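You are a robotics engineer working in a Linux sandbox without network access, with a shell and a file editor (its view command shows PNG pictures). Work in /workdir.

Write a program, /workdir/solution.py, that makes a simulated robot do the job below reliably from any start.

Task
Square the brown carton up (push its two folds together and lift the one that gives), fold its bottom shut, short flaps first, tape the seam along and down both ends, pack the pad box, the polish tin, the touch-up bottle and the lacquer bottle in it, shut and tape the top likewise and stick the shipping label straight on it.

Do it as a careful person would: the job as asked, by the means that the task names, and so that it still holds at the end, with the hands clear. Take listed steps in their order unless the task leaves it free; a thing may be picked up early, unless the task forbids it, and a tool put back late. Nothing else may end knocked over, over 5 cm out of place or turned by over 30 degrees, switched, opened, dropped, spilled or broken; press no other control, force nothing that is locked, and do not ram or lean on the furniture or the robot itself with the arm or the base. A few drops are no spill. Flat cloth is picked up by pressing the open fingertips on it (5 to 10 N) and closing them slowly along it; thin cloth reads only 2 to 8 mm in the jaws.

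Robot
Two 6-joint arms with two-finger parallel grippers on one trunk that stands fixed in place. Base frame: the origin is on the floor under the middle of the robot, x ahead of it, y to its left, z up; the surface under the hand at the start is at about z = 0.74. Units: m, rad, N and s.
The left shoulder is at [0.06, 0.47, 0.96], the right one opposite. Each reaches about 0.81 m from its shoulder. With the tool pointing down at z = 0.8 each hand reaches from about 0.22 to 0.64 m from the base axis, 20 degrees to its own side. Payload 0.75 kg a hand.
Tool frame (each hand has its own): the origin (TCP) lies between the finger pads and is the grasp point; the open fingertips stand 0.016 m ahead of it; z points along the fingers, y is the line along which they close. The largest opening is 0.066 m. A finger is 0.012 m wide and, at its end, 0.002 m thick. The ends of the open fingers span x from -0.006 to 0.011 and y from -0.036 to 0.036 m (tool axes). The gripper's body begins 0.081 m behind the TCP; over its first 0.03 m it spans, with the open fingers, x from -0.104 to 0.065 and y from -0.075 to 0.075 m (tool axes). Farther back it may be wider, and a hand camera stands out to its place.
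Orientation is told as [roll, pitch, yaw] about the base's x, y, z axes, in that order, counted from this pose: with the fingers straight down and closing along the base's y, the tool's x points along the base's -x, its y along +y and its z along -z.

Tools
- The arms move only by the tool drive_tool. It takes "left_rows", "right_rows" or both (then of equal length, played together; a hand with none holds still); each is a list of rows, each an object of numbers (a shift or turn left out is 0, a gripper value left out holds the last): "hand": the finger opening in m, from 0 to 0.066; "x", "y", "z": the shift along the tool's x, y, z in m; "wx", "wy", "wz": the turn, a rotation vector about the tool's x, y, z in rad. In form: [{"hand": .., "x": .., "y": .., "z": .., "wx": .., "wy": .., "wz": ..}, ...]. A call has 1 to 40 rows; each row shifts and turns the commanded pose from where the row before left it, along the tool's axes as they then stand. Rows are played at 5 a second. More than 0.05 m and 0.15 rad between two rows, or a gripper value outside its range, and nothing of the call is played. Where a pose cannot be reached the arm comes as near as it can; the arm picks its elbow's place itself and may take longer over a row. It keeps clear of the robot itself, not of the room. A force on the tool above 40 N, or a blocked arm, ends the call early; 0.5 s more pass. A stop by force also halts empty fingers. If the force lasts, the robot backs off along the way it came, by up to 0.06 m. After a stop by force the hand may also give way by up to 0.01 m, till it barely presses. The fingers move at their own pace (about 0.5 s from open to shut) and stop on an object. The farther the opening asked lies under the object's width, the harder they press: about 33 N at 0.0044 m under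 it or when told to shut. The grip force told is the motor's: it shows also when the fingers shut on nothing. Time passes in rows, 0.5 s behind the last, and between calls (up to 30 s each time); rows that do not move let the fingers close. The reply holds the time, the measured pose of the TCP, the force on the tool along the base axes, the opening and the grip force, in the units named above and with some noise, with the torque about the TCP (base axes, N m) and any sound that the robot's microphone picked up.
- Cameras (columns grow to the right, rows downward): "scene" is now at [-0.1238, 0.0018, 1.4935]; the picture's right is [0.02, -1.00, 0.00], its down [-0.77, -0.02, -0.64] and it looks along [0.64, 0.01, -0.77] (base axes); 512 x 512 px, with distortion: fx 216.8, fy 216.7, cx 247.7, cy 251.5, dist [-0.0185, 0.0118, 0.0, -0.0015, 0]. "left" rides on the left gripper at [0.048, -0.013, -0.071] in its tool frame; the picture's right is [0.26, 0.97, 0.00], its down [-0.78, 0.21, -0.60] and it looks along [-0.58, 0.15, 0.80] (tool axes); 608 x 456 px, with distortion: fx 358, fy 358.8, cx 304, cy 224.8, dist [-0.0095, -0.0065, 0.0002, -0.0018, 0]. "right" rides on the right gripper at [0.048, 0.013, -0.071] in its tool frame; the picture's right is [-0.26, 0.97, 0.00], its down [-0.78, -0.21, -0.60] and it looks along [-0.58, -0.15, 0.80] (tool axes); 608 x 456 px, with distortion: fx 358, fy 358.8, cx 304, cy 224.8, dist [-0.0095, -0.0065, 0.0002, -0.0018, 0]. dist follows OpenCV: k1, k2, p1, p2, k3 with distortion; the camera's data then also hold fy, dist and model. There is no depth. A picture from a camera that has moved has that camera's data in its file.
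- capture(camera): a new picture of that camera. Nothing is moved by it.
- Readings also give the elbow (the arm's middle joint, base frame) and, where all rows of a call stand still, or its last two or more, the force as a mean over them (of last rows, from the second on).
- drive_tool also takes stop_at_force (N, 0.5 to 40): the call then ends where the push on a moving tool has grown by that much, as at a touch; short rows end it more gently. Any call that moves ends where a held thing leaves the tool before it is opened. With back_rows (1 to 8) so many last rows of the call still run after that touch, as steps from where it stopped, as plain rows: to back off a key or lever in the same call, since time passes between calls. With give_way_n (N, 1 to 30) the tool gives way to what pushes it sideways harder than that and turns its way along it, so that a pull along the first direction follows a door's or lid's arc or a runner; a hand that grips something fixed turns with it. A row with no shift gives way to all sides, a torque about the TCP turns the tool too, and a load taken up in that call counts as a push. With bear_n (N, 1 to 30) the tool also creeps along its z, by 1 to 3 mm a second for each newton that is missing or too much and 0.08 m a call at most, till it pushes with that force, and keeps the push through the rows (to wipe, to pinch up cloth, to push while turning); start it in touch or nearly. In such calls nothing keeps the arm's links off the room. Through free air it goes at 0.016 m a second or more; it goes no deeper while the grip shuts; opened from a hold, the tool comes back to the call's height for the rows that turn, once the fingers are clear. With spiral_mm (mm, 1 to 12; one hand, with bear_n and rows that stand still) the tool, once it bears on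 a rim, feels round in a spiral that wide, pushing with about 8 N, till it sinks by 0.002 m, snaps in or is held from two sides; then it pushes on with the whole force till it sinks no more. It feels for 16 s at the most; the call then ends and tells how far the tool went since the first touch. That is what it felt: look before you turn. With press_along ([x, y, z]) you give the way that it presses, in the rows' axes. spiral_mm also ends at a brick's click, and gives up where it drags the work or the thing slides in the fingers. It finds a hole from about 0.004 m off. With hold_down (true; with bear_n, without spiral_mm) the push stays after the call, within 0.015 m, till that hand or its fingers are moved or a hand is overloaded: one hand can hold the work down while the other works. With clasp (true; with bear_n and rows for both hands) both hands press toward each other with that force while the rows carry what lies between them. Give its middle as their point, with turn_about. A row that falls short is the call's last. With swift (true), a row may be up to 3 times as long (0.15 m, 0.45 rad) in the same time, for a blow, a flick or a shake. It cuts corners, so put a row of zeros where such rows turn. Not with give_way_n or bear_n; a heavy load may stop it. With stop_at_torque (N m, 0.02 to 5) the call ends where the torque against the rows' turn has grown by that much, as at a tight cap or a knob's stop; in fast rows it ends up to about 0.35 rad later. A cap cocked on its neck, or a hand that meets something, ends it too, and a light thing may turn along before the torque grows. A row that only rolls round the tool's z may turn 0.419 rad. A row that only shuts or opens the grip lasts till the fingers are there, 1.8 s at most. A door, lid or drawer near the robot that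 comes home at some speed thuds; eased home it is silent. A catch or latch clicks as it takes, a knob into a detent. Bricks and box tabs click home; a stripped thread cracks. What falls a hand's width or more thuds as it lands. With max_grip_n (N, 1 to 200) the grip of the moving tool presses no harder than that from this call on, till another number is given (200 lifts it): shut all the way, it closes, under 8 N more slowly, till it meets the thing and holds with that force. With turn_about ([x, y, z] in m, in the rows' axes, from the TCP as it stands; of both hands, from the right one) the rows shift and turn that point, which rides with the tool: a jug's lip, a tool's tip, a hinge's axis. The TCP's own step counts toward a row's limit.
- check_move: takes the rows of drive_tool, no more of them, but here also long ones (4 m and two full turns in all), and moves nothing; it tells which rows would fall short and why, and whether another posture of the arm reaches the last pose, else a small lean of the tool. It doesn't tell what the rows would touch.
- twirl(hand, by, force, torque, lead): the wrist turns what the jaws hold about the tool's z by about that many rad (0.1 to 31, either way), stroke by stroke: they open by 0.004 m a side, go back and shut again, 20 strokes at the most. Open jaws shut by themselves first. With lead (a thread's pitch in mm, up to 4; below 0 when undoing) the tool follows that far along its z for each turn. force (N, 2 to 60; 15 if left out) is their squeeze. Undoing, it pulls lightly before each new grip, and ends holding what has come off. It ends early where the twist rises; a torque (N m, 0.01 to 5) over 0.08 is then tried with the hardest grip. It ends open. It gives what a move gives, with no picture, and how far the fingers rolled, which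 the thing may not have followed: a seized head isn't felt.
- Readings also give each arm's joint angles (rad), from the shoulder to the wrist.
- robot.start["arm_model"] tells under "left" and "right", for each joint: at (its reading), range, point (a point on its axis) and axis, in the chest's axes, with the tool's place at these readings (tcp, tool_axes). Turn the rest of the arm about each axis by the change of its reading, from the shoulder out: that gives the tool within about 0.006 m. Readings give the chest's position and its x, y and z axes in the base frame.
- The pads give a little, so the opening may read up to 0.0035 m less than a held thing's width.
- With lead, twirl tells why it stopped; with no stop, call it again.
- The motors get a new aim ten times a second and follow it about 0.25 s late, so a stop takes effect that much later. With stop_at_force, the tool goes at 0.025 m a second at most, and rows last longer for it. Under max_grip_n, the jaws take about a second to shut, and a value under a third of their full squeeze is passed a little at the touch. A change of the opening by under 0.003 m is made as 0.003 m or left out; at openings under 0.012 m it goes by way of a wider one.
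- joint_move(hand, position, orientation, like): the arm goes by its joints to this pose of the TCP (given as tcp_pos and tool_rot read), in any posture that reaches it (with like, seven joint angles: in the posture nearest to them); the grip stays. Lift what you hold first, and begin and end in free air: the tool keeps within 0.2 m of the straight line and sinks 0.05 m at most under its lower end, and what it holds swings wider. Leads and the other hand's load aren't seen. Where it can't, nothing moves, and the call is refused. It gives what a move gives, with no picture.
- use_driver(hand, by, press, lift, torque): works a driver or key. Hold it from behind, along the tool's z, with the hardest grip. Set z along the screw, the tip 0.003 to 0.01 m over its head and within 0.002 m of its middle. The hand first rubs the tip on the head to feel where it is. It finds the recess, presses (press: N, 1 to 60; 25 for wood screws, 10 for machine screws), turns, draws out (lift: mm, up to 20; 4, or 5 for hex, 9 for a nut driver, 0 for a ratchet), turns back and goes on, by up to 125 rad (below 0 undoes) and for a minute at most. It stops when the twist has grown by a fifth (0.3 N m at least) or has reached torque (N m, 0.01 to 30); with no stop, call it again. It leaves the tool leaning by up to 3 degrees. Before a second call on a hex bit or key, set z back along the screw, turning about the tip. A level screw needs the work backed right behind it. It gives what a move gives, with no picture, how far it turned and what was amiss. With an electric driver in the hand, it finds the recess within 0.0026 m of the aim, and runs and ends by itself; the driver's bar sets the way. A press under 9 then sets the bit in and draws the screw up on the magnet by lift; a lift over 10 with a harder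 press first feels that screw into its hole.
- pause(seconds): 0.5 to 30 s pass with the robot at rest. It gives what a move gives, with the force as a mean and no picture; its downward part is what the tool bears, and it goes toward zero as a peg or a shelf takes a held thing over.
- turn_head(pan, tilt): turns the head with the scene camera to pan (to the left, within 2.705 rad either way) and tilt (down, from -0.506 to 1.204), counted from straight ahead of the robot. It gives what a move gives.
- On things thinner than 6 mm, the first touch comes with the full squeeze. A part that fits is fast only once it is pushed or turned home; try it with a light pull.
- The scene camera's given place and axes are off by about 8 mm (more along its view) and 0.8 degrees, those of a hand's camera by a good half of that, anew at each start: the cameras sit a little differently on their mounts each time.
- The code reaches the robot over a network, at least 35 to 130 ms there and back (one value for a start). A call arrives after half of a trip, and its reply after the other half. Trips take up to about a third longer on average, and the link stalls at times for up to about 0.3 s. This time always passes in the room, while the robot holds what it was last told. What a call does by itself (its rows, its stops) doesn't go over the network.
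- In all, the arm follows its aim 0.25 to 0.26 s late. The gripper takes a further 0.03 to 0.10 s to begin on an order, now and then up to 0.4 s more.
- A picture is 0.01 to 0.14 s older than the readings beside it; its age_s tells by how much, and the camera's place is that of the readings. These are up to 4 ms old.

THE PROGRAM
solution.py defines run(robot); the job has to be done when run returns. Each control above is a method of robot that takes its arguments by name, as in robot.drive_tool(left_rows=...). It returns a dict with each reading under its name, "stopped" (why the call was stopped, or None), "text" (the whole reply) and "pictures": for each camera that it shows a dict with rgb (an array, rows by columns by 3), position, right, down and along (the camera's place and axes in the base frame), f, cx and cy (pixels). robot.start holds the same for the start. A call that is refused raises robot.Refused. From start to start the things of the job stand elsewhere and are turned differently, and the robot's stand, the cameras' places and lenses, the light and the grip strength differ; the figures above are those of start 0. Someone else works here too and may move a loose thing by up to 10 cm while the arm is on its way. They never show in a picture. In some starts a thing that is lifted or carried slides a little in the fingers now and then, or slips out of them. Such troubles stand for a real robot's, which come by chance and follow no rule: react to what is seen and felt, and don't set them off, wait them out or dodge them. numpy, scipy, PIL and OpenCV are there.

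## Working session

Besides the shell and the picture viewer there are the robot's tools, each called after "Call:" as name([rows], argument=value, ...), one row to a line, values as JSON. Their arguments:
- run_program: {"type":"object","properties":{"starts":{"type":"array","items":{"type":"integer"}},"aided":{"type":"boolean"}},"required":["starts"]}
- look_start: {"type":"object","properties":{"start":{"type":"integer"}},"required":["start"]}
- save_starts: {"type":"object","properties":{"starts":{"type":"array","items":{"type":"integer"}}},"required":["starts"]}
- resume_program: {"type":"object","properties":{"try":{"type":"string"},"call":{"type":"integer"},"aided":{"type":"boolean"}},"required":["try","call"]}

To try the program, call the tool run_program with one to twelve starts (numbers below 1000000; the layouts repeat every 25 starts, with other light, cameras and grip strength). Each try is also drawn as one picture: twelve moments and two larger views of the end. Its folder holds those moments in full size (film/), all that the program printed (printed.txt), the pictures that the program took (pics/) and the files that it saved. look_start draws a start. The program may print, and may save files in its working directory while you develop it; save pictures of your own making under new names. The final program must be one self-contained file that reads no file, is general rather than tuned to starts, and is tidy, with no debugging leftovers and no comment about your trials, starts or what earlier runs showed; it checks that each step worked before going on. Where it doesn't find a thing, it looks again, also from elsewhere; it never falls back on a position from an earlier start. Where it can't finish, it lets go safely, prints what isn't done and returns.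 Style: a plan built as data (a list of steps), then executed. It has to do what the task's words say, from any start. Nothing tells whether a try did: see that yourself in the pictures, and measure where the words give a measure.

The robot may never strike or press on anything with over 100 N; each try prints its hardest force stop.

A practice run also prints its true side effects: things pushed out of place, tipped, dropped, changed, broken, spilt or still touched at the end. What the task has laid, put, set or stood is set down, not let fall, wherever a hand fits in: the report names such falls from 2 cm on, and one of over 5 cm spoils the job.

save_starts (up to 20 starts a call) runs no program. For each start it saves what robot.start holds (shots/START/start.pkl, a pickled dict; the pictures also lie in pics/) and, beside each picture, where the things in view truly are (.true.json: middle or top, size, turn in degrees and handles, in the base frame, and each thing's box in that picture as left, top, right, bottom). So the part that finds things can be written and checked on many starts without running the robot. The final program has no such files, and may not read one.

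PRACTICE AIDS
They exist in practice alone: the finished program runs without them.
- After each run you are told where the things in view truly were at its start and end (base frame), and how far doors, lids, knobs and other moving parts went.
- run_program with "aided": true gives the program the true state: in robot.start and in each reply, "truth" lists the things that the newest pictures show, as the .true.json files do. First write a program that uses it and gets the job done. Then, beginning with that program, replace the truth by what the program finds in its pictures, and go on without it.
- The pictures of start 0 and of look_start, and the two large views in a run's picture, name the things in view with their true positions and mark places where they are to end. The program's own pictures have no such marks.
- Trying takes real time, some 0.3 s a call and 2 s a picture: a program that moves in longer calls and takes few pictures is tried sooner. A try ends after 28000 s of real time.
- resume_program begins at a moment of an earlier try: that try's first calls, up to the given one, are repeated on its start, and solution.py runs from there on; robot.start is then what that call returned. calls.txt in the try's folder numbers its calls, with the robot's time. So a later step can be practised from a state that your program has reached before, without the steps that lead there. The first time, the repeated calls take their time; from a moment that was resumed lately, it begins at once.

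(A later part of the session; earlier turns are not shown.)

```bash
cd /workdir && cat src/c_see.py
```

```text
# ---------------------------------------------------------------- pictures

def ramp(values, low, high):
    return np.clip((values - low) / (high - low), 0, 1)


def camera_frame(picture):
    u, _, v = np.linalg.svd(np.c_[picture['right'], picture['down'], picture['along']])
    return Frame(vec(*picture['position']), u @ v)


def nudged(frame, change):
    """A frame turned by the first three numbers and shifted by the last three, in its own axes."""
    return frame * Frame(change[3:], turn(change[:3]))


HUES = {'card': (33, 7, 0.33), 'amber': (30, 10, 0.55), 'red': (359, 12, 0.55), 'yellow': (46, 6, 0.62),
        'teal': (196, 10, 0.42)}                    # hue, its tolerance, saturation


class View:
    """One picture, with the camera's true place and the parts of it that the robot hides."""

    def __init__(self, eyes, camera, picture):
        body = eyes.body
        self.camera = camera
        self.focus, self.centre = vec(picture['f'], picture['fy']), vec(picture['cx'], picture['cy'])
        self.distortion = vec(*picture['dist'])
        self.given = camera_frame(picture)
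        self.joints = {side: arm.read_joints(body.reply) for side, arm in body.arms.items()}
        self.openings = {side: body.opening(side) for side in SIDES}
        if camera in SIDES:
            self.mount = eyes.mounts[camera]
            self.joints[camera] = joints_near(camera, self.given * self.mount.inverse, self.joints[camera])
        self.misreadings = {side: misreading(side, q) for side, q in self.joints.items()}
        self.read_colours(picture['rgb'])
        self.align(eyes.errors)

    def joints_with(self, side, errors):
        return self.joints[side] + self.misreadings[side] @ errors[6:]

    def frame_with(self, errors):
        """The camera's place, given its mount's six errors and, on a hand, the arm's nine."""
        if self.camera not in SIDES:
            return nudged(self.given, errors)
        return nudged(posture(self.camera, self.joints_with(self.camera, errors)).tool * self.mount, errors[:6])

    def align(self, errors):
        self.frame = self.frame_with(errors[self.camera])
        self.maps = {}
        columns, rows = np.meshgrid(*(np.arange(1.5, count, 4) for count in self.size))
        pixels = np.c_[columns.ravel(), rows.ravel()]
        deck = FIXTURES[1]
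        hidden = (np.abs(deck.frame.local(self.on_level(pixels, DECK))) <= deck.half + 0.002)[:, :2].all(1)
        rays = self.rays(pixels)
        for side in SIDES:
            on_hand = hand_balls(self.openings[side])
            balls = arm_balls(side, self.joints_with(side, errors[side]), on_hand)
            if side == self.camera:
                balls = np.delete(balls, slice(8, len(on_hand)), axis=0)
            middles = self.frame.local(balls[:, :3])
            touch = np.sqrt(np.maximum((middles ** 2).sum(1) - (1.1 * balls[:, 3]) ** 2, 1e-6))
            hidden |= (rays @ middles.T > touch).any(1)
        self.hidden = cv2.resize(hidden.reshape(rows.shape).astype(np.uint8), self.size) > 0

    def project(self, points, frame=None):
        local = (frame or self.frame).local(points)
        flat = np.clip(local[..., :2] / np.maximum(local[..., 2:], 1e-3), -30, 30)
        x, y = flat[..., 0], flat[..., 1]
        k1, k2, p1, p2, _ = self.distortion
        r = np.minimum(x * x + y * y, 2.5)
        gain = 1 + k1 * r + k2 * r * r
        return np.stack([x * gain + 2 * p1 * x * y + p2 * (r + 2 * x * x),
                         y * gain + 2 * p2 * x * y + p1 * (r + 2 * y * y)], -1) * self.focus + self.centre

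    def rays(self, pixels):
        """Unit vectors in the camera's axes."""
        lens = np.c_[np.r_[np.diag(self.focus), [(0, 0)]], np.r_[self.centre, 1]]
        flat = cv2.undistortPoints(np.reshape(pixels, (-1, 1, 2)).astype(float), lens, self.distortion)[:, 0]
        rays = np.c_[flat, np.ones(len(flat))]
        return rays / np.linalg.norm(rays, axis=1, keepdims=True)

    def on_level(self, pixels, z):
        rays = self.rays(pixels) @ self.frame.R.T
        return self.frame.p + rays * (z - self.frame.p[2]) / np.minimum(rays[:, 2:], -1e-3)

    def scale(self, point):
        """Pixels to a metre at a point."""
        return self.focus[0] / max(self.frame.local(point)[2], 0.1)

    def read_colours(self, rgb):
        """Takes out the colour cast, going by the many grey things in view."""
        rgb = cv2.GaussianBlur(rgb.astype(np.float32), (0, 0), 0.6)
        some = rgb[::4, ::4].reshape(-1, 3)
        grey = some[(some.min(1) > 0.76 * some.max(1)) & (some.min(1) > 25) & (some.max(1) < 245)]
        rgb /= np.median(grey / grey.mean(1, keepdims=True), axis=0).astype(np.float32)
        self.hue, saturation, self.value = cv2.split(cv2.cvtColor(rgb, cv2.COLOR_RGB2HSV))
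        self.saturation = saturation * self.value / (self.value + 10)
        self.size = self.hue.shape[::-1]

    def likeness(self, colour):
        """For each pixel, how like that colour it is; not a number where the robot is in the way."""
        if colour not in self.maps:
            if colour in HUES:
                hue, tolerance, saturation = HUES[colour]
                like = ramp(self.saturation, 0.15 * saturation, saturation)
                like *= ramp(-np.abs(wrap(self.hue - hue)), -2 * tolerance, -tolerance)
            elif colour == 'dark':
                like = -np.log(self.value * (1 + 2 * ramp(self.saturation, 0.15, 0.65)) + 15)
            else:
                like = 1.5 * np.log(self.value * (1 - self.saturation) + 60)
                if colour == 'paper':
                    like = cv2.morphologyEx(like, cv2.MORPH_CLOSE, np.ones((5, 5) if self.camera in SIDES else (3, 3)))
            self.maps[colour] = np.where(self.hidden, np.nan, like).astype(np.float32)
        return self.maps[colour]

    def sample(self, colours, pixels):
        """Each row of `pixels` read in the likeness of its own colour."""
        values = np.empty(pixels.shape[:2], np.float32)
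        for colour in set(colours):
            rows = colours == colour
            values[rows] = cv2.remap(self.likeness(colour), pixels[rows].astype(np.float32), None, cv2.INTER_LINEAR,
                                     borderValue=math.nan)
        return values


# A shape is a list of convex parts, of which the later ones cover the earlier.
Part = namedtuple('Part', 'colour corners')
Fit = namedtuple('Fit', 'values support seen doubt')


def cuboid(colour, xs, ys, zs):
    return Part(colour, np.array(list(itertools.product(xs, ys, zs)), float))


def drum(colour, rings, x=0.0, y=0.0):
    """An upright round part, by the heights and radii of its rings."""
    return Part(colour, np.array([(x + r * cos(a), y + r * sin(a), z) for z, r in rings for a in range(0, 360, 15)]))


def placed(frame, shape):
    return [Part(part.colour, frame.place(part.corners)) for part in shape]


def corners_of(shape):
    return np.concatenate([part.corners for part in shape])


class Outline:
    """Points on the edges that a shape shows to a camera, each of them between two of its corners."""

    def __init__(self, view, shape, frame, spacing):
        corners = corners_of(shape)
        pixels, depths = view.project(corners, frame), frame.local(corners)[:, 2]
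        hulls, samples, start = [], [np.zeros((0, 6))], 0
        for number, part in enumerate(shape):
            own = np.arange(start, start := start + len(part.corners))
            first = own[cv2.convexHull(pixels[own].astype(np.float32), returnPoints=False)[:, 0]]
            second = np.roll(first, -1)
            runs = pixels[second] - pixels[first]
            lengths = np.linalg.norm(runs, axis=1) + 1e-6
            if depths[own].min() > 0.015:
                normals, ends = runs[:, ::-1] * (1, -1) / lengths[:, None], np.cumsum(lengths)
                marks = np.arange(spacing / 2, ends[-1], spacing)
                edge = np.searchsorted(ends, marks)
                samples.append(np.c_[first[edge], second[edge], 1 - (ends[edge] - marks) / lengths[edge],
                                     normals[edge], np.full(len(edge), number)])
                hulls.append((number, normals, (normals * pixels[first]).sum(1)))
        samples = np.concatenate(samples)
        self.ends, self.shares = samples[:, :2].astype(int), samples[:, 2:3]
        self.normals, owners = samples[:, 3:5], samples[:, 5].astype(int)
        self.colours = np.array([part.colour for part in shape])[owners]
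        outside = view.project(self.points(corners), frame) + self.normals
        shown = (np.abs(outside - view.centre) < view.size).all(1)
        for number, normals, reaches in hulls:
            covers = (owners < number) | ((owners > number) & (self.colours == shape[number].colour))
            shown &= ~(covers & (outside @ normals.T < reaches).all(1))
        self.keep(shown)

    def keep(self, chosen):
        self.ends, self.shares = self.ends[chosen], self.shares[chosen]
        self.normals, self.colours = self.normals[chosen], self.colours[chosen]

    def points(self, corners):
        return corners[self.ends[:, 0]] * (1 - self.shares) + corners[self.ends[:, 1]] * self.shares

    def match(self, view, pixels, radius):
        """Seeks the picture's edge across each point, keeps the points that have one and returns how many were in sight."""
        steps = np.arange(-math.ceil(radius) - 3, math.ceil(radius) + 3.1, 0.5)
        profiles = view.sample(self.colours, pixels[:, None] + steps[:, None] * self.normals[:, None])
        taps = np.arange(-2.5, 2.6, 0.5)
        taps *= np.exp(-taps ** 2 / 2)
        falls = np.lib.stride_tricks.sliding_window_view(profiles, len(taps), axis=1) @ (-2 * taps / np.abs(taps).sum())
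        steps, middle = steps[5:-5], falls[:, 1:-1]
        in_sight = np.isfinite(falls[:, len(steps) // 2])
        peaks = (middle >= falls[:, :-2]) & (middle > falls[:, 2:]) & (middle > 0.12)
        merits = np.where(peaks, np.minimum(middle, 0.6) * (1 - 0.5 * np.abs(steps[1:-1]) / (radius + 1)), 0)
        best, rows = merits.argmax(1) + 1, np.arange(len(falls))
        before, at, after = (falls[rows, best + i] for i in (-1, 0, 1))
        found = in_sight & (merits.max(1, initial=0) > 0)
        offsets = steps[best] + 0.25 * (after - before) / np.maximum(2 * at - before - after, 1e-6)
        self.targets = ((pixels * self.normals).sum(1) + offsets)[found]
        self.keep(found)
        return in_sight.sum()

    def errors(self, view, corners, frame):
        return (view.project(self.points(corners), frame) * self.normals).sum(1) - self.targets


def fit(views, model, guess, spread, radii, start=None):
    """The numbers for which `model`, giving a shape and the cameras' places, agrees best with the views.

    They are taken to lie about `spread` from `guess`; edges are sought within each of the `radii` in turn.
    """
    guess, spread = vec(*guess), vec(*spread)
    values = guess if start is None else start
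    for radius in radii:
        shape, frames = model(values)
        corners, matches, seen = corners_of(shape), [], 0
        for number, (view, frame) in enumerate(zip(views, frames)):
            outline = Outline(view, shape, frame, 5 if view.camera in SIDES else 2.5)
            reach = max(radius * view.scale(corners.mean(0)), 2)
            seen += outline.match(view, view.project(outline.points(corners), frame), reach)
            matches.append((number, outline, max(reach / 5, 0.7)))

        def misfit(trial):
            trial_shape, trial_frames = model(trial)
            trial_corners = corners_of(trial_shape)
            errors = np.concatenate([outline.errors(views[number], trial_corners, trial_frames[number]) / tolerance
                                     for number, outline, tolerance in matches])
            return np.r_[np.sign(errors) * np.sqrt(np.log1p(errors ** 2)), 2 * (trial - guess) / spread]

        result = least_squares(misfit, values, x_scale=spread, max_nfev=6, ftol=1e-3)
        values = result.x
    agreeing = (np.abs(result.fun[:-len(guess)]) < 1.3).sum()
    return Fit(values, agreeing / max(seen, 1), seen, 2 * np.sqrt(np.diag(np.linalg.inv(result.jac.T @ result.jac))))


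def seek(views, shape, around, radius, step, turns=(0,)):
    """The place near `around`, turned by one of `turns`, where a shape's outline stands out best; with its score."""
    marks = np.arange(-(radius // step), radius // step + 1) * step
    shifts = np.array([(x, y, 0) for x in marks for y in marks])
    size = np.ptp(corners_of(shape), axis=0).max()
    best = -math.inf, around
    for angle in turns:
        frame = around * level(0, 0, 0, angle)
        parts, total, seen, wanted = placed(frame, shape), np.zeros(len(shifts)), 0, 1
        for view in views:
            scale = view.scale(frame.p)
            outline = Outline(view, parts, view.frame, max(size * scale / 20, 1.5))
            pixels = view.project(outline.points(corners_of(parts))[:, None] + shifts)
            across = outline.normals[:, None] * max(0.8 * step * scale, 1.2)
            contrast = view.sample(outline.colours, pixels - across) - view.sample(outline.colours, pixels + across)
            total += np.nansum(np.tanh(contrast / 0.25), axis=0)
            seen, wanted = seen + np.isfinite(contrast).sum(0), max(wanted, len(contrast))
        scores = total / (0.5 * wanted + 0.75 * seen)
        if scores.max() > best[0]:
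            best = scores.max(), Frame(frame.p + shifts[scores.argmax()], frame.R)
    return best


def blobs(view, colour, size, z):
    """Where, on a level, the view shows patches of this colour and size; the plainest first."""
    like = view.likeness(colour)
    like = np.where(np.isnan(like), np.nanmedian(like), like)
    width = 0.3 * size * view.scale(view.on_level(view.centre, z)[0])
    patches = cv2.GaussianBlur(like, (0, 0), width) - cv2.GaussianBlur(like, (0, 0), 2.5 * width)
    rows, columns = np.nonzero((patches == cv2.dilate(patches, np.ones((5, 5)))) & (patches > 0.02))
    order = np.argsort(-patches[rows, columns])
    return view.on_level(np.c_[columns, rows][order], z) if len(order) else np.zeros((0, 3))


class Eyes:
    """The three cameras, and where to hold the hands so that theirs see a thing."""

    def __init__(self, body):
        self.body = body
        self.errors = {'scene': np.zeros(6), 'left': np.zeros(15), 'right': np.zeros(15)}
        self.mounts = {side: arm.read_tool(body.reply).inverse * camera_frame(body.reply['pictures'][side])
                       for side, arm in body.arms.items()}

    def snap(self, camera):
        if not self.body.at_rest:
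            self.body.wait(0.6)
        return View(self, camera, self.body.robot.capture(camera=camera)['pictures'][camera])

    def calibrate(self, views, shape, frame):
        """Finds the errors of the joints and the cameras' mounts from views of a known shape near `frame`."""
        def errors_in(values):
            return {'scene': values[3:9], 'left': values[9:24], 'right': values[24:]}

        def model(values):
            errors = errors_in(values)
            return (placed(frame * level(*values[:2], 0, values[2]), shape),
                    [view.frame_with(errors[view.camera]) for view in views])

        values = np.r_[ZERO, self.errors['scene'], self.errors['left'], self.errors['right']]
        on_hand = [0.008] * 3 + [0.005] * 3 + [0.03, 0.01, 0.02, 0.08, 0.08, 0.08] + [0.008, 0.008, 0.004]
        spread = [0.015, 0.015, 3] + [0.012] * 3 + [0.008] * 3 + on_hand * 2
        for radii in ((0.09, 0.06, 0.045, 0.03), (0.045, 0.03, 0.015, 0.007), (0.015, 0.007, 0.003, 0.002)):
            result = fit(views, model, values * 0, spread, radii, start=values)
            values = result.values
            for view in views:
                view.align(errors_in(values))
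        self.errors = errors_in(values)
        for side, arm in self.body.arms.items():
            read, arm.errors = arm.as_read(arm.q), self.errors[side][6:]
            arm.q = arm.as_true(read)
        return frame * level(*values[:2], 0, values[2]), result.support

    def stance(self, side, target, direction, distance):
        """Joint angles from which the camera sees `target` past the fingertips, with a chance roll; or None."""
        body, mount = self.body, self.mounts[side]
        sight = Frame(mount.p, axes_from(mount.R[:, 2] + 0.4 * UP, mount.R[:, 0]))
        tool = Frame(target - unit(direction) * distance, axes_from(direction, body.random.normal(size=3))) * sight.inverse
        q, least = best_start(side, [tool])
        usable = least > 0.12 and q[2] > 0.8 and abs(q[3]) < 1.7 and abs(q[4]) > 0.2 and body.room(side, q, WIDE).min() > 0.035
        return q if usable else None

    def go(self, stances):
        self.body.travel({side: [Way(*posture(side, q).tool, None if self.body.arms[side].load.balls.size else WIDE)]
                          for side, q in stances.items()})

    def near_stance(self, side, target, direction, distance):
        """A stance that looks about that way, and is not far to go to."""
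        arm, found = self.body.arms[side], []
        for spread in np.linspace(0.01, 0.5, 1200):
            q = self.stance(side, target, unit(direction) + self.body.random.normal(0, spread, 3),
                            distance * (1 + self.body.random.uniform(0, 1.5 * spread)))
            if q is not None:
                found.append((np.abs(q - arm.q).max() + abs(q[5]) + 8 * spread, q))
            if len(found) == 12:
                break
        require(found, f'the {side} camera cannot be brought to bear')
        return min(found, key=lambda option: option[0])[1]

    def peer(self, side, target, direction, distance):
        self.go({side: self.near_stance(side, target, direction, distance)})
        return self.snap(side)

    def circle(self, side, target, count):
        """Pictures of one place from postures that differ as much as they can."""
        random = self.body.random
        options = [q for _ in range(2500) if (q := self.stance(
            side, target, heading(random.uniform(0, 360)) * random.uniform(0, 1) - UP, random.uniform(0.26, 0.38)))
            is not None and q[4] > 0 and abs(q[5]) < 2.4]
        require(len(options) > count, f'the {side} camera cannot be brought to bear')
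        options, chosen = np.array(options), [self.body.arms[side].q]
        for _ in range(count):
            apart = np.linalg.norm((options[:, None] - chosen) * (2, 2, 2, 1, 1.5, 0.6), axis=2).min(1)
            chosen.append(options[apart.argmax()])
        views, q, chosen = [], chosen[0], chosen[1:]
        while chosen:
            q = chosen.pop(int(np.abs(np.array(chosen) - q).max(1).argmin()))
            self.go({side: q})
            views.append(self.snap(side))
        return views
```

```bash
cd /workdir && cat src/c_things.py src/d_flat.py
```

```text
# ---------------------------------------------------------------- what the things look like

LENGTH, WIDTH, HEIGHT, FLAP, CARD = 0.2, 0.14, 0.101, 0.07, 0.003
LABEL_LENGTH, LABEL_WIDTH, LABEL_HEIGHT = 0.09, 0.076, 0.815


def carton_shape(opened, upper=(0, 0, 0, 0), lower=0):
    """The carton about the middle of its upper rim, with x along its long walls.

    Its corners stand at the angle `opened`. The upper flaps, from the one at +x round to the one at -y, are folded in
    by the angles `upper`, and all lower flaps by `lower`.
    """
    long_wall, end_wall = vec(LENGTH, 0, 0), heading(opened) * WIDTH
    corners = [(x * long_wall + y * end_wall) / 2 for x, y in ((1, -1), (1, 1), (-1, 1), (-1, -1), (1, -1))]
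    shape = []
    for first, second, angle, drop in zip(corners, corners[1:], upper, (CARD, 0, CARD, 0)):
        along, width = unit(second - first), norm(second - first)
        wall = Frame(first, np.c_[along, np.cross(UP, along), UP])
        shape += placed(wall, [cuboid('card', (-0.001, width + 0.001), (-CARD, 0), (drop - HEIGHT, -drop))])
        for z, tilt, reach in ((-drop, -angle, 0.0715), (drop - HEIGHT, lower, -0.0715)):
            hinge = wall * Frame(UP * z, turn_about((1, 0, 0), tilt))
            shape += placed(hinge, [cuboid('card', (0.0025, width - 0.0025), (-CARD, 0), (0, reach))])
    return shape


def lying_shape(opened):
    """The carton on its side, about the middle of the wall that it lies on; y points to the left fold."""
    middle = vec(0, -WIDTH / 2 * cos(opened), CARD + WIDTH / 2 * sin(opened))
    return placed(Frame(middle - vec(HEIGHT / 2, 0, 0), np.array([[0, 0, -1], [-1, 0, 0], [0, 1, 0]])), carton_shape(opened))


def bottle_shape(colour):
    return [drum('dark', ((0.0105, 0.0148), (0.0315, 0.0148))),
            drum(colour, ((0.0315, 0.0148), (0.05, 0.0148), (0.057, 0.0112))),
            drum('dark', ((0.057, 0.0108), (0.073, 0.0108)))]


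def gun_shape():
    """About the roller, with x away from the handle, y toward the roll and z up as the gun lies."""
    handle = [(x, 0.0316 + y, z) for x in (-0.2945, -0.165) for wide, high in ((0.011, 0.0118), (0.0073, 0.0155))
              for y in (-wide, wide) for z in (-high, high)]
    return [Part('red', np.array(handle)), drum('amber', ((-0.024, 0.0546), (0.024, 0.0546)), *ROLL[:2]),
            drum('red', ((0.0235, 0.0378),), *ROLL[:2])]


def label_shape():
    """About its middle, with x along its length, from the end that stands over the feeder's edge."""
    return [cuboid('paper', (-LABEL_LENGTH / 2, LABEL_LENGTH / 2), (-LABEL_WIDTH / 2, LABEL_WIDTH / 2), (0,))]


# A thing shows as a patch of `colour` and `size` at `spot`. Its frame lies at the height `z`, turned by one of `turns`,
# and it takes up `spans`. A good's frame lies in the middle of its underside.
Thing = namedtuple('Thing', 'name shape colour spot size z turns spans')


def upright(name, shape, colour, length, width, height):
    return Thing(name, shape, colour, UP * 0.6 * height, (length + width) / 2, TABLE, range(0, 180, 10 if length > width else 180),
                 [((-length / 2, length / 2), (-width / 2, width / 2), (0, height))])


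def is_round(thing):
    return len(thing.turns) == 1


ROLL = vec(-0.1047, 0.0597, 0.024)
SLITS = [cuboid('dark', (way * 0.056, way * 0.114), (-0.0427, -0.0373), (0.0113,)) for way in (-1, 1)]
PEEL_BAR = [cuboid('paper', (-0.021, -0.014), (-0.05, 0.05), (0,))]
FLAT = Thing('carton', lying_shape(2) + SLITS, 'card', vec(0, -0.07, 0.01), 0.25, TABLE, range(-60, 61, 5), None)
GUN = Thing('tape gun', gun_shape(), 'red', ROLL, 0.07, TABLE + 0.029, range(-60, 61, 5),
            [((-0.185, 0.013), (-0.013, 0.114), (-0.029, 0.029)), ((-0.296, -0.16), (0.02, 0.043), (-0.029, 0.016))])
LABEL = Thing('label', label_shape() + PEEL_BAR, 'paper', ZERO, 0.08, LABEL_HEIGHT, range(-70, 71, 7),
              [((-0.02, 0.101), (-0.06, 0.06), (TABLE - LABEL_HEIGHT, 0)), ((-0.045, 0), (-0.038, 0.038), (-0.003, 0))])
PAD_BOX = upright('pad box', [cuboid('yellow', (-0.035, 0.035), (-0.021, 0.021), (0, 0.028))], 'yellow', 0.07, 0.042, 0.028)
TIN = upright('polish tin', [drum('teal', ((0, 0.0258), (0.0255, 0.0258)))], 'teal', 0.052, 0.052, 0.026)
TOUCH_UP = upright('touch-up bottle', bottle_shape('red'), 'red', 0.03, 0.03, 0.074)
LACQUER = upright('lacquer bottle', bottle_shape('white'), 'white', 0.03, 0.03, 0.074)
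GOODS = (PAD_BOX, TIN, TOUCH_UP, LACQUER)


# ---------------------------------------------------------------- finding things

class Job:
    """The robot, and what it knows of the things on the table."""

    def __init__(self, robot):
        self.body = Body(robot)
        self.eyes = Eyes(self.body)
        self.places = {}                # name: frame, for the loose things whose place is known
        self.held = {}                  # side: the thing in that hand, and the tool in the thing's frame
        self.carton = None              # the carton's frame
        self.shape = None               # its shape as last seen
        self.table_errors = dict.fromkeys(SIDES, 0.0)       # how much too high each hand finds the table beside it
        self.opened = 2                 # the angle of its corners
        self.flaps = vec(0, 0, 0, 0)    # how far its upper flaps are folded in
        self.lower = 0                  # and its lower ones

    def note(self, thing, frame):
        self.places[thing.name] = frame
        self.body.things[thing.name] = [block(frame, *span) for span in thing.spans]

    def note_backdrop(self, x):
        """Nothing is known of what stands beyond the things of the job, so the arms keep out of there."""
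        self.body.things['backdrop'] = [block(Frame(vec(x, 0, TABLE), turn_about((0, 1, 0), 22)), (0, 0.3), (-1, 1), (0, 0.3))]


def hunt(job, thing, views):
    """The places where the views may show a thing, the likeliest first.

    Round things are tried all over the table, the others round the patches of their colour.
    """
    def is_free(point, margin):
        return (0.18 < point[0] < 0.8 and abs(point[1]) < 0.8
                and not (taken and gaps_to_blocks(np.r_[point, margin][None], taken).min() < 0))

    taken = [b for name, blocks in job.body.things.items() if name not in (thing.name, 'backdrop', 'unknown') for b in blocks]
    if is_round(thing):
        seeds, radius = itertools.product(np.arange(0.21, 0.8, 0.06), np.arange(-0.75, 0.76, 0.06)), 0.032
    else:
        patches = [[p[:2] for p in blobs(view, thing.colour, thing.size, thing.z + thing.spot[2]) if is_free(p, 0)] for view in views]
        seeds, radius = [p for some in patches for p in some[:4]], 0.012 + 0.3 * thing.size
    centring = Frame(-thing.spot * (1, 1, 0), np.eye(3))
    options = [seek(views, placed(centring, thing.shape), level(*seed, thing.z, 0), radius, 0.002 + 0.03 * thing.size, thing.turns)
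               for seed in seeds]
    found = []
    for score, frame in sorted(options, key=lambda option: -option[0]):
        if score > 0.2 and is_free(frame.at(0, 0, thing.spot[2]), 0.012) and all(norm(frame.p - f.p) > 0.03 for f in found):
            found.append(frame)
    return [frame * centring for frame in found]


def measure(thing, views, guess, radius, turns=(0,)):
    """A thing's place within `radius` of a guess, if the views bear it out; else None."""
    centring = Frame(-thing.spot * (1, 1, 0), np.eye(3))
    shape = placed(centring, thing.shape)
    _, near = seek(views, shape, guess * centring.inverse, radius, max(radius / 9, 0.002), turns)
    result = fit(views, lambda v: (placed(near * level(*v[:2], 0, v[2]), shape), [view.frame for view in views]),
                 ZERO, (0.006, 0.006, 0.01 if is_round(thing) else 8), (0.006, 0.003, 0.002))
    x, y, yaw = result.values
    return near * level(x, y, 0, yaw) * centring if result.support > 0.42 and result.seen > 25 else None


def inspect(job, thing, guess):
    """Looks at a supposed place from near by and from two sides; returns the thing's place, or None."""
    spot = guess.at(*thing.spot)
    side = 'left' if spot[1] > 0 else 'right'
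    outward = unit((spot - SHOULDER[side]) * (1, 1, 0))
    if abs(job.body.arms[OTHER[side]].way.p[1] - spot[1]) < 0.3:
        job.body.rest(OTHER[side])
    views = [job.eyes.peer(side, spot, yawed(angle) @ outward * 0.7 - UP, 0.2 + thing.size) for angle in (-35, 35)]
    return measure(thing, views, level(*guess.p, 0) if thing.size < 0.06 else guess, 0.025,
                   thing.turns if thing.size < 0.06 else range(-21, 22, 3))


def overviews(job):
    """Ever new pictures of the table, from the head and from both hands."""
    eyes = job.eyes
    for x, y in ((0.53, 0.14), (0.42, 0.45), (0.4, 0.1)):
        job.body.rest(*SIDES)
        views = [eyes.snap('scene')]
        eyes.go({side: eyes.near_stance(side, vec(x, -y * INWARD[side], TABLE), vec(x - 0.05, 0.3 * INWARD[side], -1), 0.45)
                 for side in SIDES})
        yield views + [eyes.snap(side) for side in SIDES]


def guesses(job, thing):
    if thing.name in job.places:
        yield job.places.pop(thing.name)
    for views in overviews(job):
        yield from hunt(job, thing, views)[:2]


def find(job, thing):
    """Makes sure of where a thing is: first where it was last seen, then wherever something like it shows."""
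    for guess in guesses(job, thing):
        frame = inspect(job, thing, guess)
        if frame:
            job.note(thing, frame)
            return frame
    raise Failure(f'the {thing.name} is not to be seen')


def confirm(job, thing, side):
    """A last look from the hand that is about to take a thing, or has just left it."""
    frame = measure(thing, [job.eyes.snap(side)], job.places[thing.name], 0.008)
    if frame is None:
        del job.places[thing.name]
        raise Failure(f'the {thing.name} is not where it was')
    job.note(thing, frame)
    return frame


def watch(job, target):
    """Pictures of the carton from the head and from both hands."""
    eyes = job.eyes
    eyes.go({side: eyes.near_stance(side, target, vec(0.35, 0.7 * INWARD[side], -1), 0.36) for side in SIDES})
    return [eyes.snap(camera) for camera in ('scene', *SIDES)]


def look_at_carton(job, shape_for, guesses, spread):
    """Measures the carton's place and the numbers that `shape_for` takes, which it returns.

    It goes by the first of the guesses at them, and tries the others and a wider search only where that fails.
    """
    def attempt(values, radius, turns):
        _, near = seek(views, shape_for(*values), frame, radius, max(radius / 12, 0.004), turns)
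        result = fit(views, lambda v: (placed(near * level(*v[:2], 0, v[2]), shape_for(*v[3:])), [view.frame for view in views]),
                     (0, 0, 0, *values), (0.01, 0.01, 6, *spread), (0.025, 0.015, 0.008, 0.004, 0.003))
        return result.support, near * level(*result.values[:2], 0, result.values[2]), result.values[3:]

    frame, guess = job.carton, guesses[0]
    for _ in range(3):
        views = watch(job, frame.place(corners_of(shape_for(*guess)).mean(0)))
        fits = [attempt(guess, 0.02, range(-12, 13, 4))]
        if fits[0][0] < 0.77:
            fits += [attempt(other, 0.13, range(-48, 49, 6)) for other in guesses]
        support, found, guess = max(fits, key=lambda option: option[0])
        moved, frame = norm(found.p - frame.p), found
        if support > 0.55 and moved < 0.04:
            job.carton, job.shape = frame, shape_for(*guess)
            return guess
    raise Failure('the carton is not as it should be')


def approach_carton(job, pose, *runs, sides=SIDES):
    """Brings the hands to where these runs of keys begin, and makes sure that the carton has stayed where it was."""
    job.body.approach(sides, pose, *runs)
    views = [job.eyes.snap(camera) for camera in ('scene', *sides) if camera not in job.held]
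    result = fit(views, lambda v: (placed(job.carton * level(*v[:2], 0, v[2]), job.shape), [view.frame for view in views]),
                 ZERO, (0.01, 0.01, 5), (0.015, 0.008, 0.004))
    require(result.support > 0.35 and norm(result.values * (1, 1, 0.002)) < 0.012, 'the carton has been moved')


# A place for the carton. It gives way to the right, by up to `give`, till the ball `elbow_room` in its frame is free.
Site = namedtuple('Site', 'frame elbow_room give')


def place_at(job, site):
    others = job.body.things.get(GUN.name, []) + job.body.things[LABEL.name]
    for shift in np.arange(0, site.give, 0.005):
        frame = Frame(site.frame.p - (0, shift, 0), site.frame.R)
        if gaps_to_blocks(np.r_[frame.at(*site.elbow_room[:3]), site.elbow_room[3]][None], others).min() > 0:
            break
    return frame


def find_flat(job):
    for pan, tilt in ((0, 0.9), (0.5, 0.9), (-0.5, 0.9), (0, 0.6)):
        job.body.take(job.body.robot.turn_head(pan=pan, tilt=tilt))
        view = job.eyes.snap('scene')
        for guess in hunt(job, FLAT, [view])[:1]:
            return view, guess
    raise Failure('the carton is not to be seen')


def calibrate(job):
    """Finds the flat carton, and learns from it how far the arms' and the cameras' readings are off."""
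    body, eyes = job.body, job.eyes
    body.things['unknown'] = [block(BASE, (0.1, 1), (-1, 1), (TABLE, TABLE + 0.08))]
    body.rest(*SIDES)
    view, guess = find_flat(job)
    job.note_backdrop(guess.p[0] + 0.34)
    views = [view]
    for side in SIDES:
        views += eyes.circle(side, guess.at(*FLAT.spot), 12)
        body.rest(side)
    job.carton, support = eyes.calibrate(views, FLAT.shape, guess)
    require(support > 0.7, 'the pictures of the flat carton do not agree')
    note_lying(job)


def survey(job):
    """Finds all other things: roughly from afar, so that the arms keep clear of them, and then from near by."""
    views = next(overviews(job))
    for thing in (GUN, LABEL, *GOODS):
        for guess in hunt(job, thing, views)[:1]:
            job.note(thing, guess)
    job.note_backdrop(0.8)
    for thing in (LABEL, GUN, *sorted(GOODS, key=lambda g: -job.places.get(g.name, BASE).p[1])):
        job.note_backdrop(max([job.places.get(LABEL.name, job.carton).p[0] + 0.12]
                              + [job.places[g.name].p[0] + 0.045 for g in GOODS if g.name in job.places]))
        find(job, thing)
    del job.body.things['unknown']


# ---------------------------------------------------------------- the flat carton
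# Its frame lies on the table under the middle of its lowest wall, with x along the folds and y toward the left fold.

SQUARING_SITE = Site(level(0.36, -0.04, TABLE, 0), (0.05, 0.24, 0.03, 0.06), 0.06)


def note_lying(job):
    shift = WIDTH * cos(job.opened)
    job.body.things['carton'] = [block(job.carton, (-HEIGHT / 2 - FLAP, HEIGHT / 2 + FLAP),
                                       (-LENGTH / 2 - max(shift, 0) - CARD, LENGTH / 2 - min(shift, 0) + CARD),
                                       (0, WIDTH * sin(job.opened) + 2 * CARD))]


def look_at_lying(job):
    job.opened, = look_at_carton(job, lying_shape, [[job.opened], [2], [14], [30], [50], [70], [90]], [12])
    job.opened = job.opened if job.opened > 6 else 2
    note_lying(job)


def is_near(frame, goal, distance, angle):
    return norm((frame.p - goal.p)[:2]) < distance and abs(wrap(frame.yaw - goal.yaw)) < angle


def drag_pose(start):
    """The open fingertips on top of the flat carton; they turn along with it."""
    def pose(side, x, y, yaw, height, push):
        flat = level(x, y, TABLE, yaw)
        spot = flat.at(0.02, 0.025, 0.008 + height) if side == 'left' else flat.at(0, -0.17, 0.011 + height)
        toward = INWARD[side] * heading(90 + yaw - 0.7 * max(start.yaw, 0))
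        return fingertips_at(spot, leaning(toward, 20), TIP_FRONT, WIDE, -UP * push)
    return pose


def drag_carton(job):
    """Draws the flat carton to where both hands can work on it."""
    goal = place_at(job, SQUARING_SITE)
    look_at_lying(job)
    for _ in range(3):
        if is_near(job.carton, goal, 0.014, 5):
            return
        here, there = (vec(*frame.p[:2], frame.yaw) for frame in (job.carton, goal))
        there[:2] += unit((there - here)[:2]) * 0.008       # the hands lag
        keys = [(*here, 0.05, 0), (*here, 0.01, 0), (*here, 0, 0), (*here, 0, 7),
                (*there, 0, 7), (*there, 0, 0), (*there, 0.01, 0), (*there, 0.04, 0)]
        pose = drag_pose(job.carton)
        approach_carton(job, pose, keys)
        job.body.sweep(SIDES, pose, keys)
        job.carton = goal
        note_lying(job)
        look_at_lying(job)
    require(is_near(job.carton, goal, 0.025, 8), 'the carton does not come along')


def left_stop(flat, lift, angle, gap, push, down):
    """The left hand's open fingertips on the table, along the left fold; the hand leans away as the wall rises."""
    lean, inward = np.interp(angle, (35, 70), (10, 47)), -flat.R[:, 1]
    point = flat.at(0, LENGTH / 2 + CARD + gap, lift + 0.012 * sin(lean))
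    return fingertips_at(point, leaning(inward, lean), TIP_BACK, WIDE, inward * push - UP * down)


def right_hook(flat, lift, angle, outside, tilt, opening, push, down):
    """The right hand's outer fingertip, at `outside` and `lift` from the right fold's hinge."""
    R = flat.R @ turn_about((1, 0, 0), tilt) @ HAND_DOWN
    point = flat.at(0, -LENGTH / 2 - WIDTH * cos(angle) - outside, CARD + WIDTH * sin(angle) + lift)
    return fingertips_at(point + R[:, 1] * opening / 2, R, opening=opening, force=flat.R[:, 1] * push - UP * down)


def cracking_pose(flat, errors, height):
    """The hands either side of the flat carton, the right fingertip at `height` over the hinge.

    The carton is opened by `angle`. The hands stand off by `gap` and `rise`, and push with `share` of their force.
    """
    def pose(side, angle, gap, rise, share):
        push, lift = share * np.interp(angle, (2, 10, 20, 35), (22, 19, 10, 6.5)), rise + errors[side]
        if side == 'left':
            return left_stop(flat, lift, angle, gap, push, 2 * min(push, 4))
        return right_hook(flat, lift + height, angle, gap + CARD, 22, 0.05, push, share * min(angle / 8, 1.5))
    return pose


def opening_pose(flat, errors):
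    """The right hand's outer finger hooked under the lifted fold; near square, its inner one bears on the top wall."""
    def pose(side, angle, gap, rise, share):
        def by_angle(*values):
            return np.interp(angle, (10, 20, 45, 65, 80, 90, 105, 120, 135), values)

        push, lift = share * by_angle(12, 10, 6, 4.5, 3, 2, 1, 0, 0), rise + errors[side]
        if side == 'left':
            return left_stop(flat, lift, angle, gap, push, 0.7 * push)
        outside, tilt = by_angle(2, 2, 2.4, 2, 2, 3, 5.5, 8.5, 11) / 1000, by_angle(22, 20, 16, 13, 11, 11, 11, 11, 11)
        opening, down = 0.048 + outside, share * by_angle(0, 1, 1.5, 3, 13, 13, 13, 9, 5)
        return right_hook(flat, lift + CARD - opening * sin(11), angle, gap + outside, tilt, opening, push, down)
    return pose


def feel_table(job, pose):
    """Sets both hands' fingertips on the table beside the folds, to learn how high each hand finds it."""
    def lowered(side, height):
        way = pose(side, 2, 0.015, 0, 0)
        tips = way.p + [(x, y * way.opening / 2, TIP) for x in (TIP_BACK, TIP_FRONT) for y in (-1, 1)] @ way.R.T
        return raised(way, TABLE + height - tips[:, 2].min())

    body = job.body
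    body.sweep(SIDES, lowered, [(0.01,), (-0.004,)], step=0.003)
    job.table_errors.update({side: body.miss(side)[2] - 0.004 for side in SIDES})
    body.sweep(SIDES, lowered, [(-0.004,), (0.008,)], step=0.003)


def come_to_folds(job, pose, angle, last):
    body = job.body
    approach_carton(job, pose, [(angle, 0.015, 0.06, 0), (angle, 0, 0, 0), (last, 0, 0, 0)])
    body.sweep(SIDES, pose, [(angle, 0.015, 0.06, 0), (angle, 0.015, 0.012, 0)])
    body.settle(*SIDES)


def push_folds(body, pose, angle):
    for gap in (0.012, 0):
        body.glide({side: pose(side, angle, gap, 0.002 * (side == 'left'), 0) for side in SIDES}, step=0.003)
    body.sweep(SIDES, pose, [(angle, 0, 0, 0), (angle, 0, 0, 0.1), (angle, 0, 0, 1)])


def crack_carton(job, height):
    """Pushes the folds together hard and lifts the right one a little, so that it stays off the table."""
    body, pose = job.body, cracking_pose(job.carton, job.table_errors, height)
    come_to_folds(job, pose, 2, 35)
    feel_table(job, pose)
    push_folds(body, pose, 2)
    body.sweep(SIDES, pose, [(2, 0, 0, 1), (10, 0, 0, 1)], step=0.003)
    body.sweep(SIDES, pose, [(10, 0, 0, 1), (35, 0, 0, 1)], step=0.006)
    body.wait(5)
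    body.sweep(SIDES, pose, [(35, 0, 0, 1), (20, 0, 0, 0.3), (9, 0.001, 0, 0), (9, 0.02, 0.008, 0), (9, 0.02, 0.06, 0)], step=0.007)
    job.opened = 14
    note_lying(job)


def open_carton(job):
    """Lifts the right fold over and holds it beyond square, so that the carton springs back to square."""
    body, errors, angle = job.body, dict(job.table_errors), job.opened
    pose, upright = opening_pose(job.carton, errors), (max(angle, 82), 0, 0, 1)
    come_to_folds(job, pose, angle, 80)
    push_folds(body, pose, angle)
    body.sweep(SIDES, pose, [(angle, 0, 0, 1), upright], step=0.006)
    errors['right'] += np.clip(body.miss('right')[2], -0.004, 0.004)        # so that it bears as hard as it is meant to
    body.sweep(['right'], pose, [upright, upright])
    body.sweep(['left'], pose, [upright, (82, 0, 0, 0), (82, 0.02, 0.015, 0), (82, 0.12, 0.08, 0)], step=0.015)
    body.sweep(['right'], pose, [upright, (135, 0, 0, 1)], step=0.007)
    body.wait(25)
    body.sweep(['right'], pose, [(135, 0, 0, 1), (105, 0, 0, 0.6), (92, 0, 0.002, 0), (85, 0.008, 0.02, 0), (85, 0.03, 0.06, 0)],
               step=0.007)
    job.opened = 90
    note_lying(job)


def square_carton(job):
    look_at_lying(job)
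    for height in (0.0005, 0.002, -0.001):
        if job.opened == 2:
            if not is_near(job.carton, place_at(job, SQUARING_SITE), 0.025, 8):
                drag_carton(job)
            crack_carton(job, height)
            look_at_lying(job)
    require(job.opened > 2, 'the fold does not give')
    open_carton(job)
    look_at_lying(job)
    require(job.opened > 78, 'the carton springs back too far')


def stand_carton_up(job):
    """Rolls the squared carton onto its top flaps."""
    look_at_lying(job)
    start = job.carton * level(0, -WIDTH / 2 * cos(job.opened), 0, 90)
    x, y, _ = place_at(job, SQUARING_SITE).p
    roll_box(job, (*start.p[:2], 0.84, start.yaw, 10), (x + 0.027, y, 0.86, 90, 100), 0.93)
    job.carton = level(x + 0.004, y, TABLE + HEIGHT + FLAP + 0.0005, 90)
    note_standing(job)
    look_at_standing(job)
```

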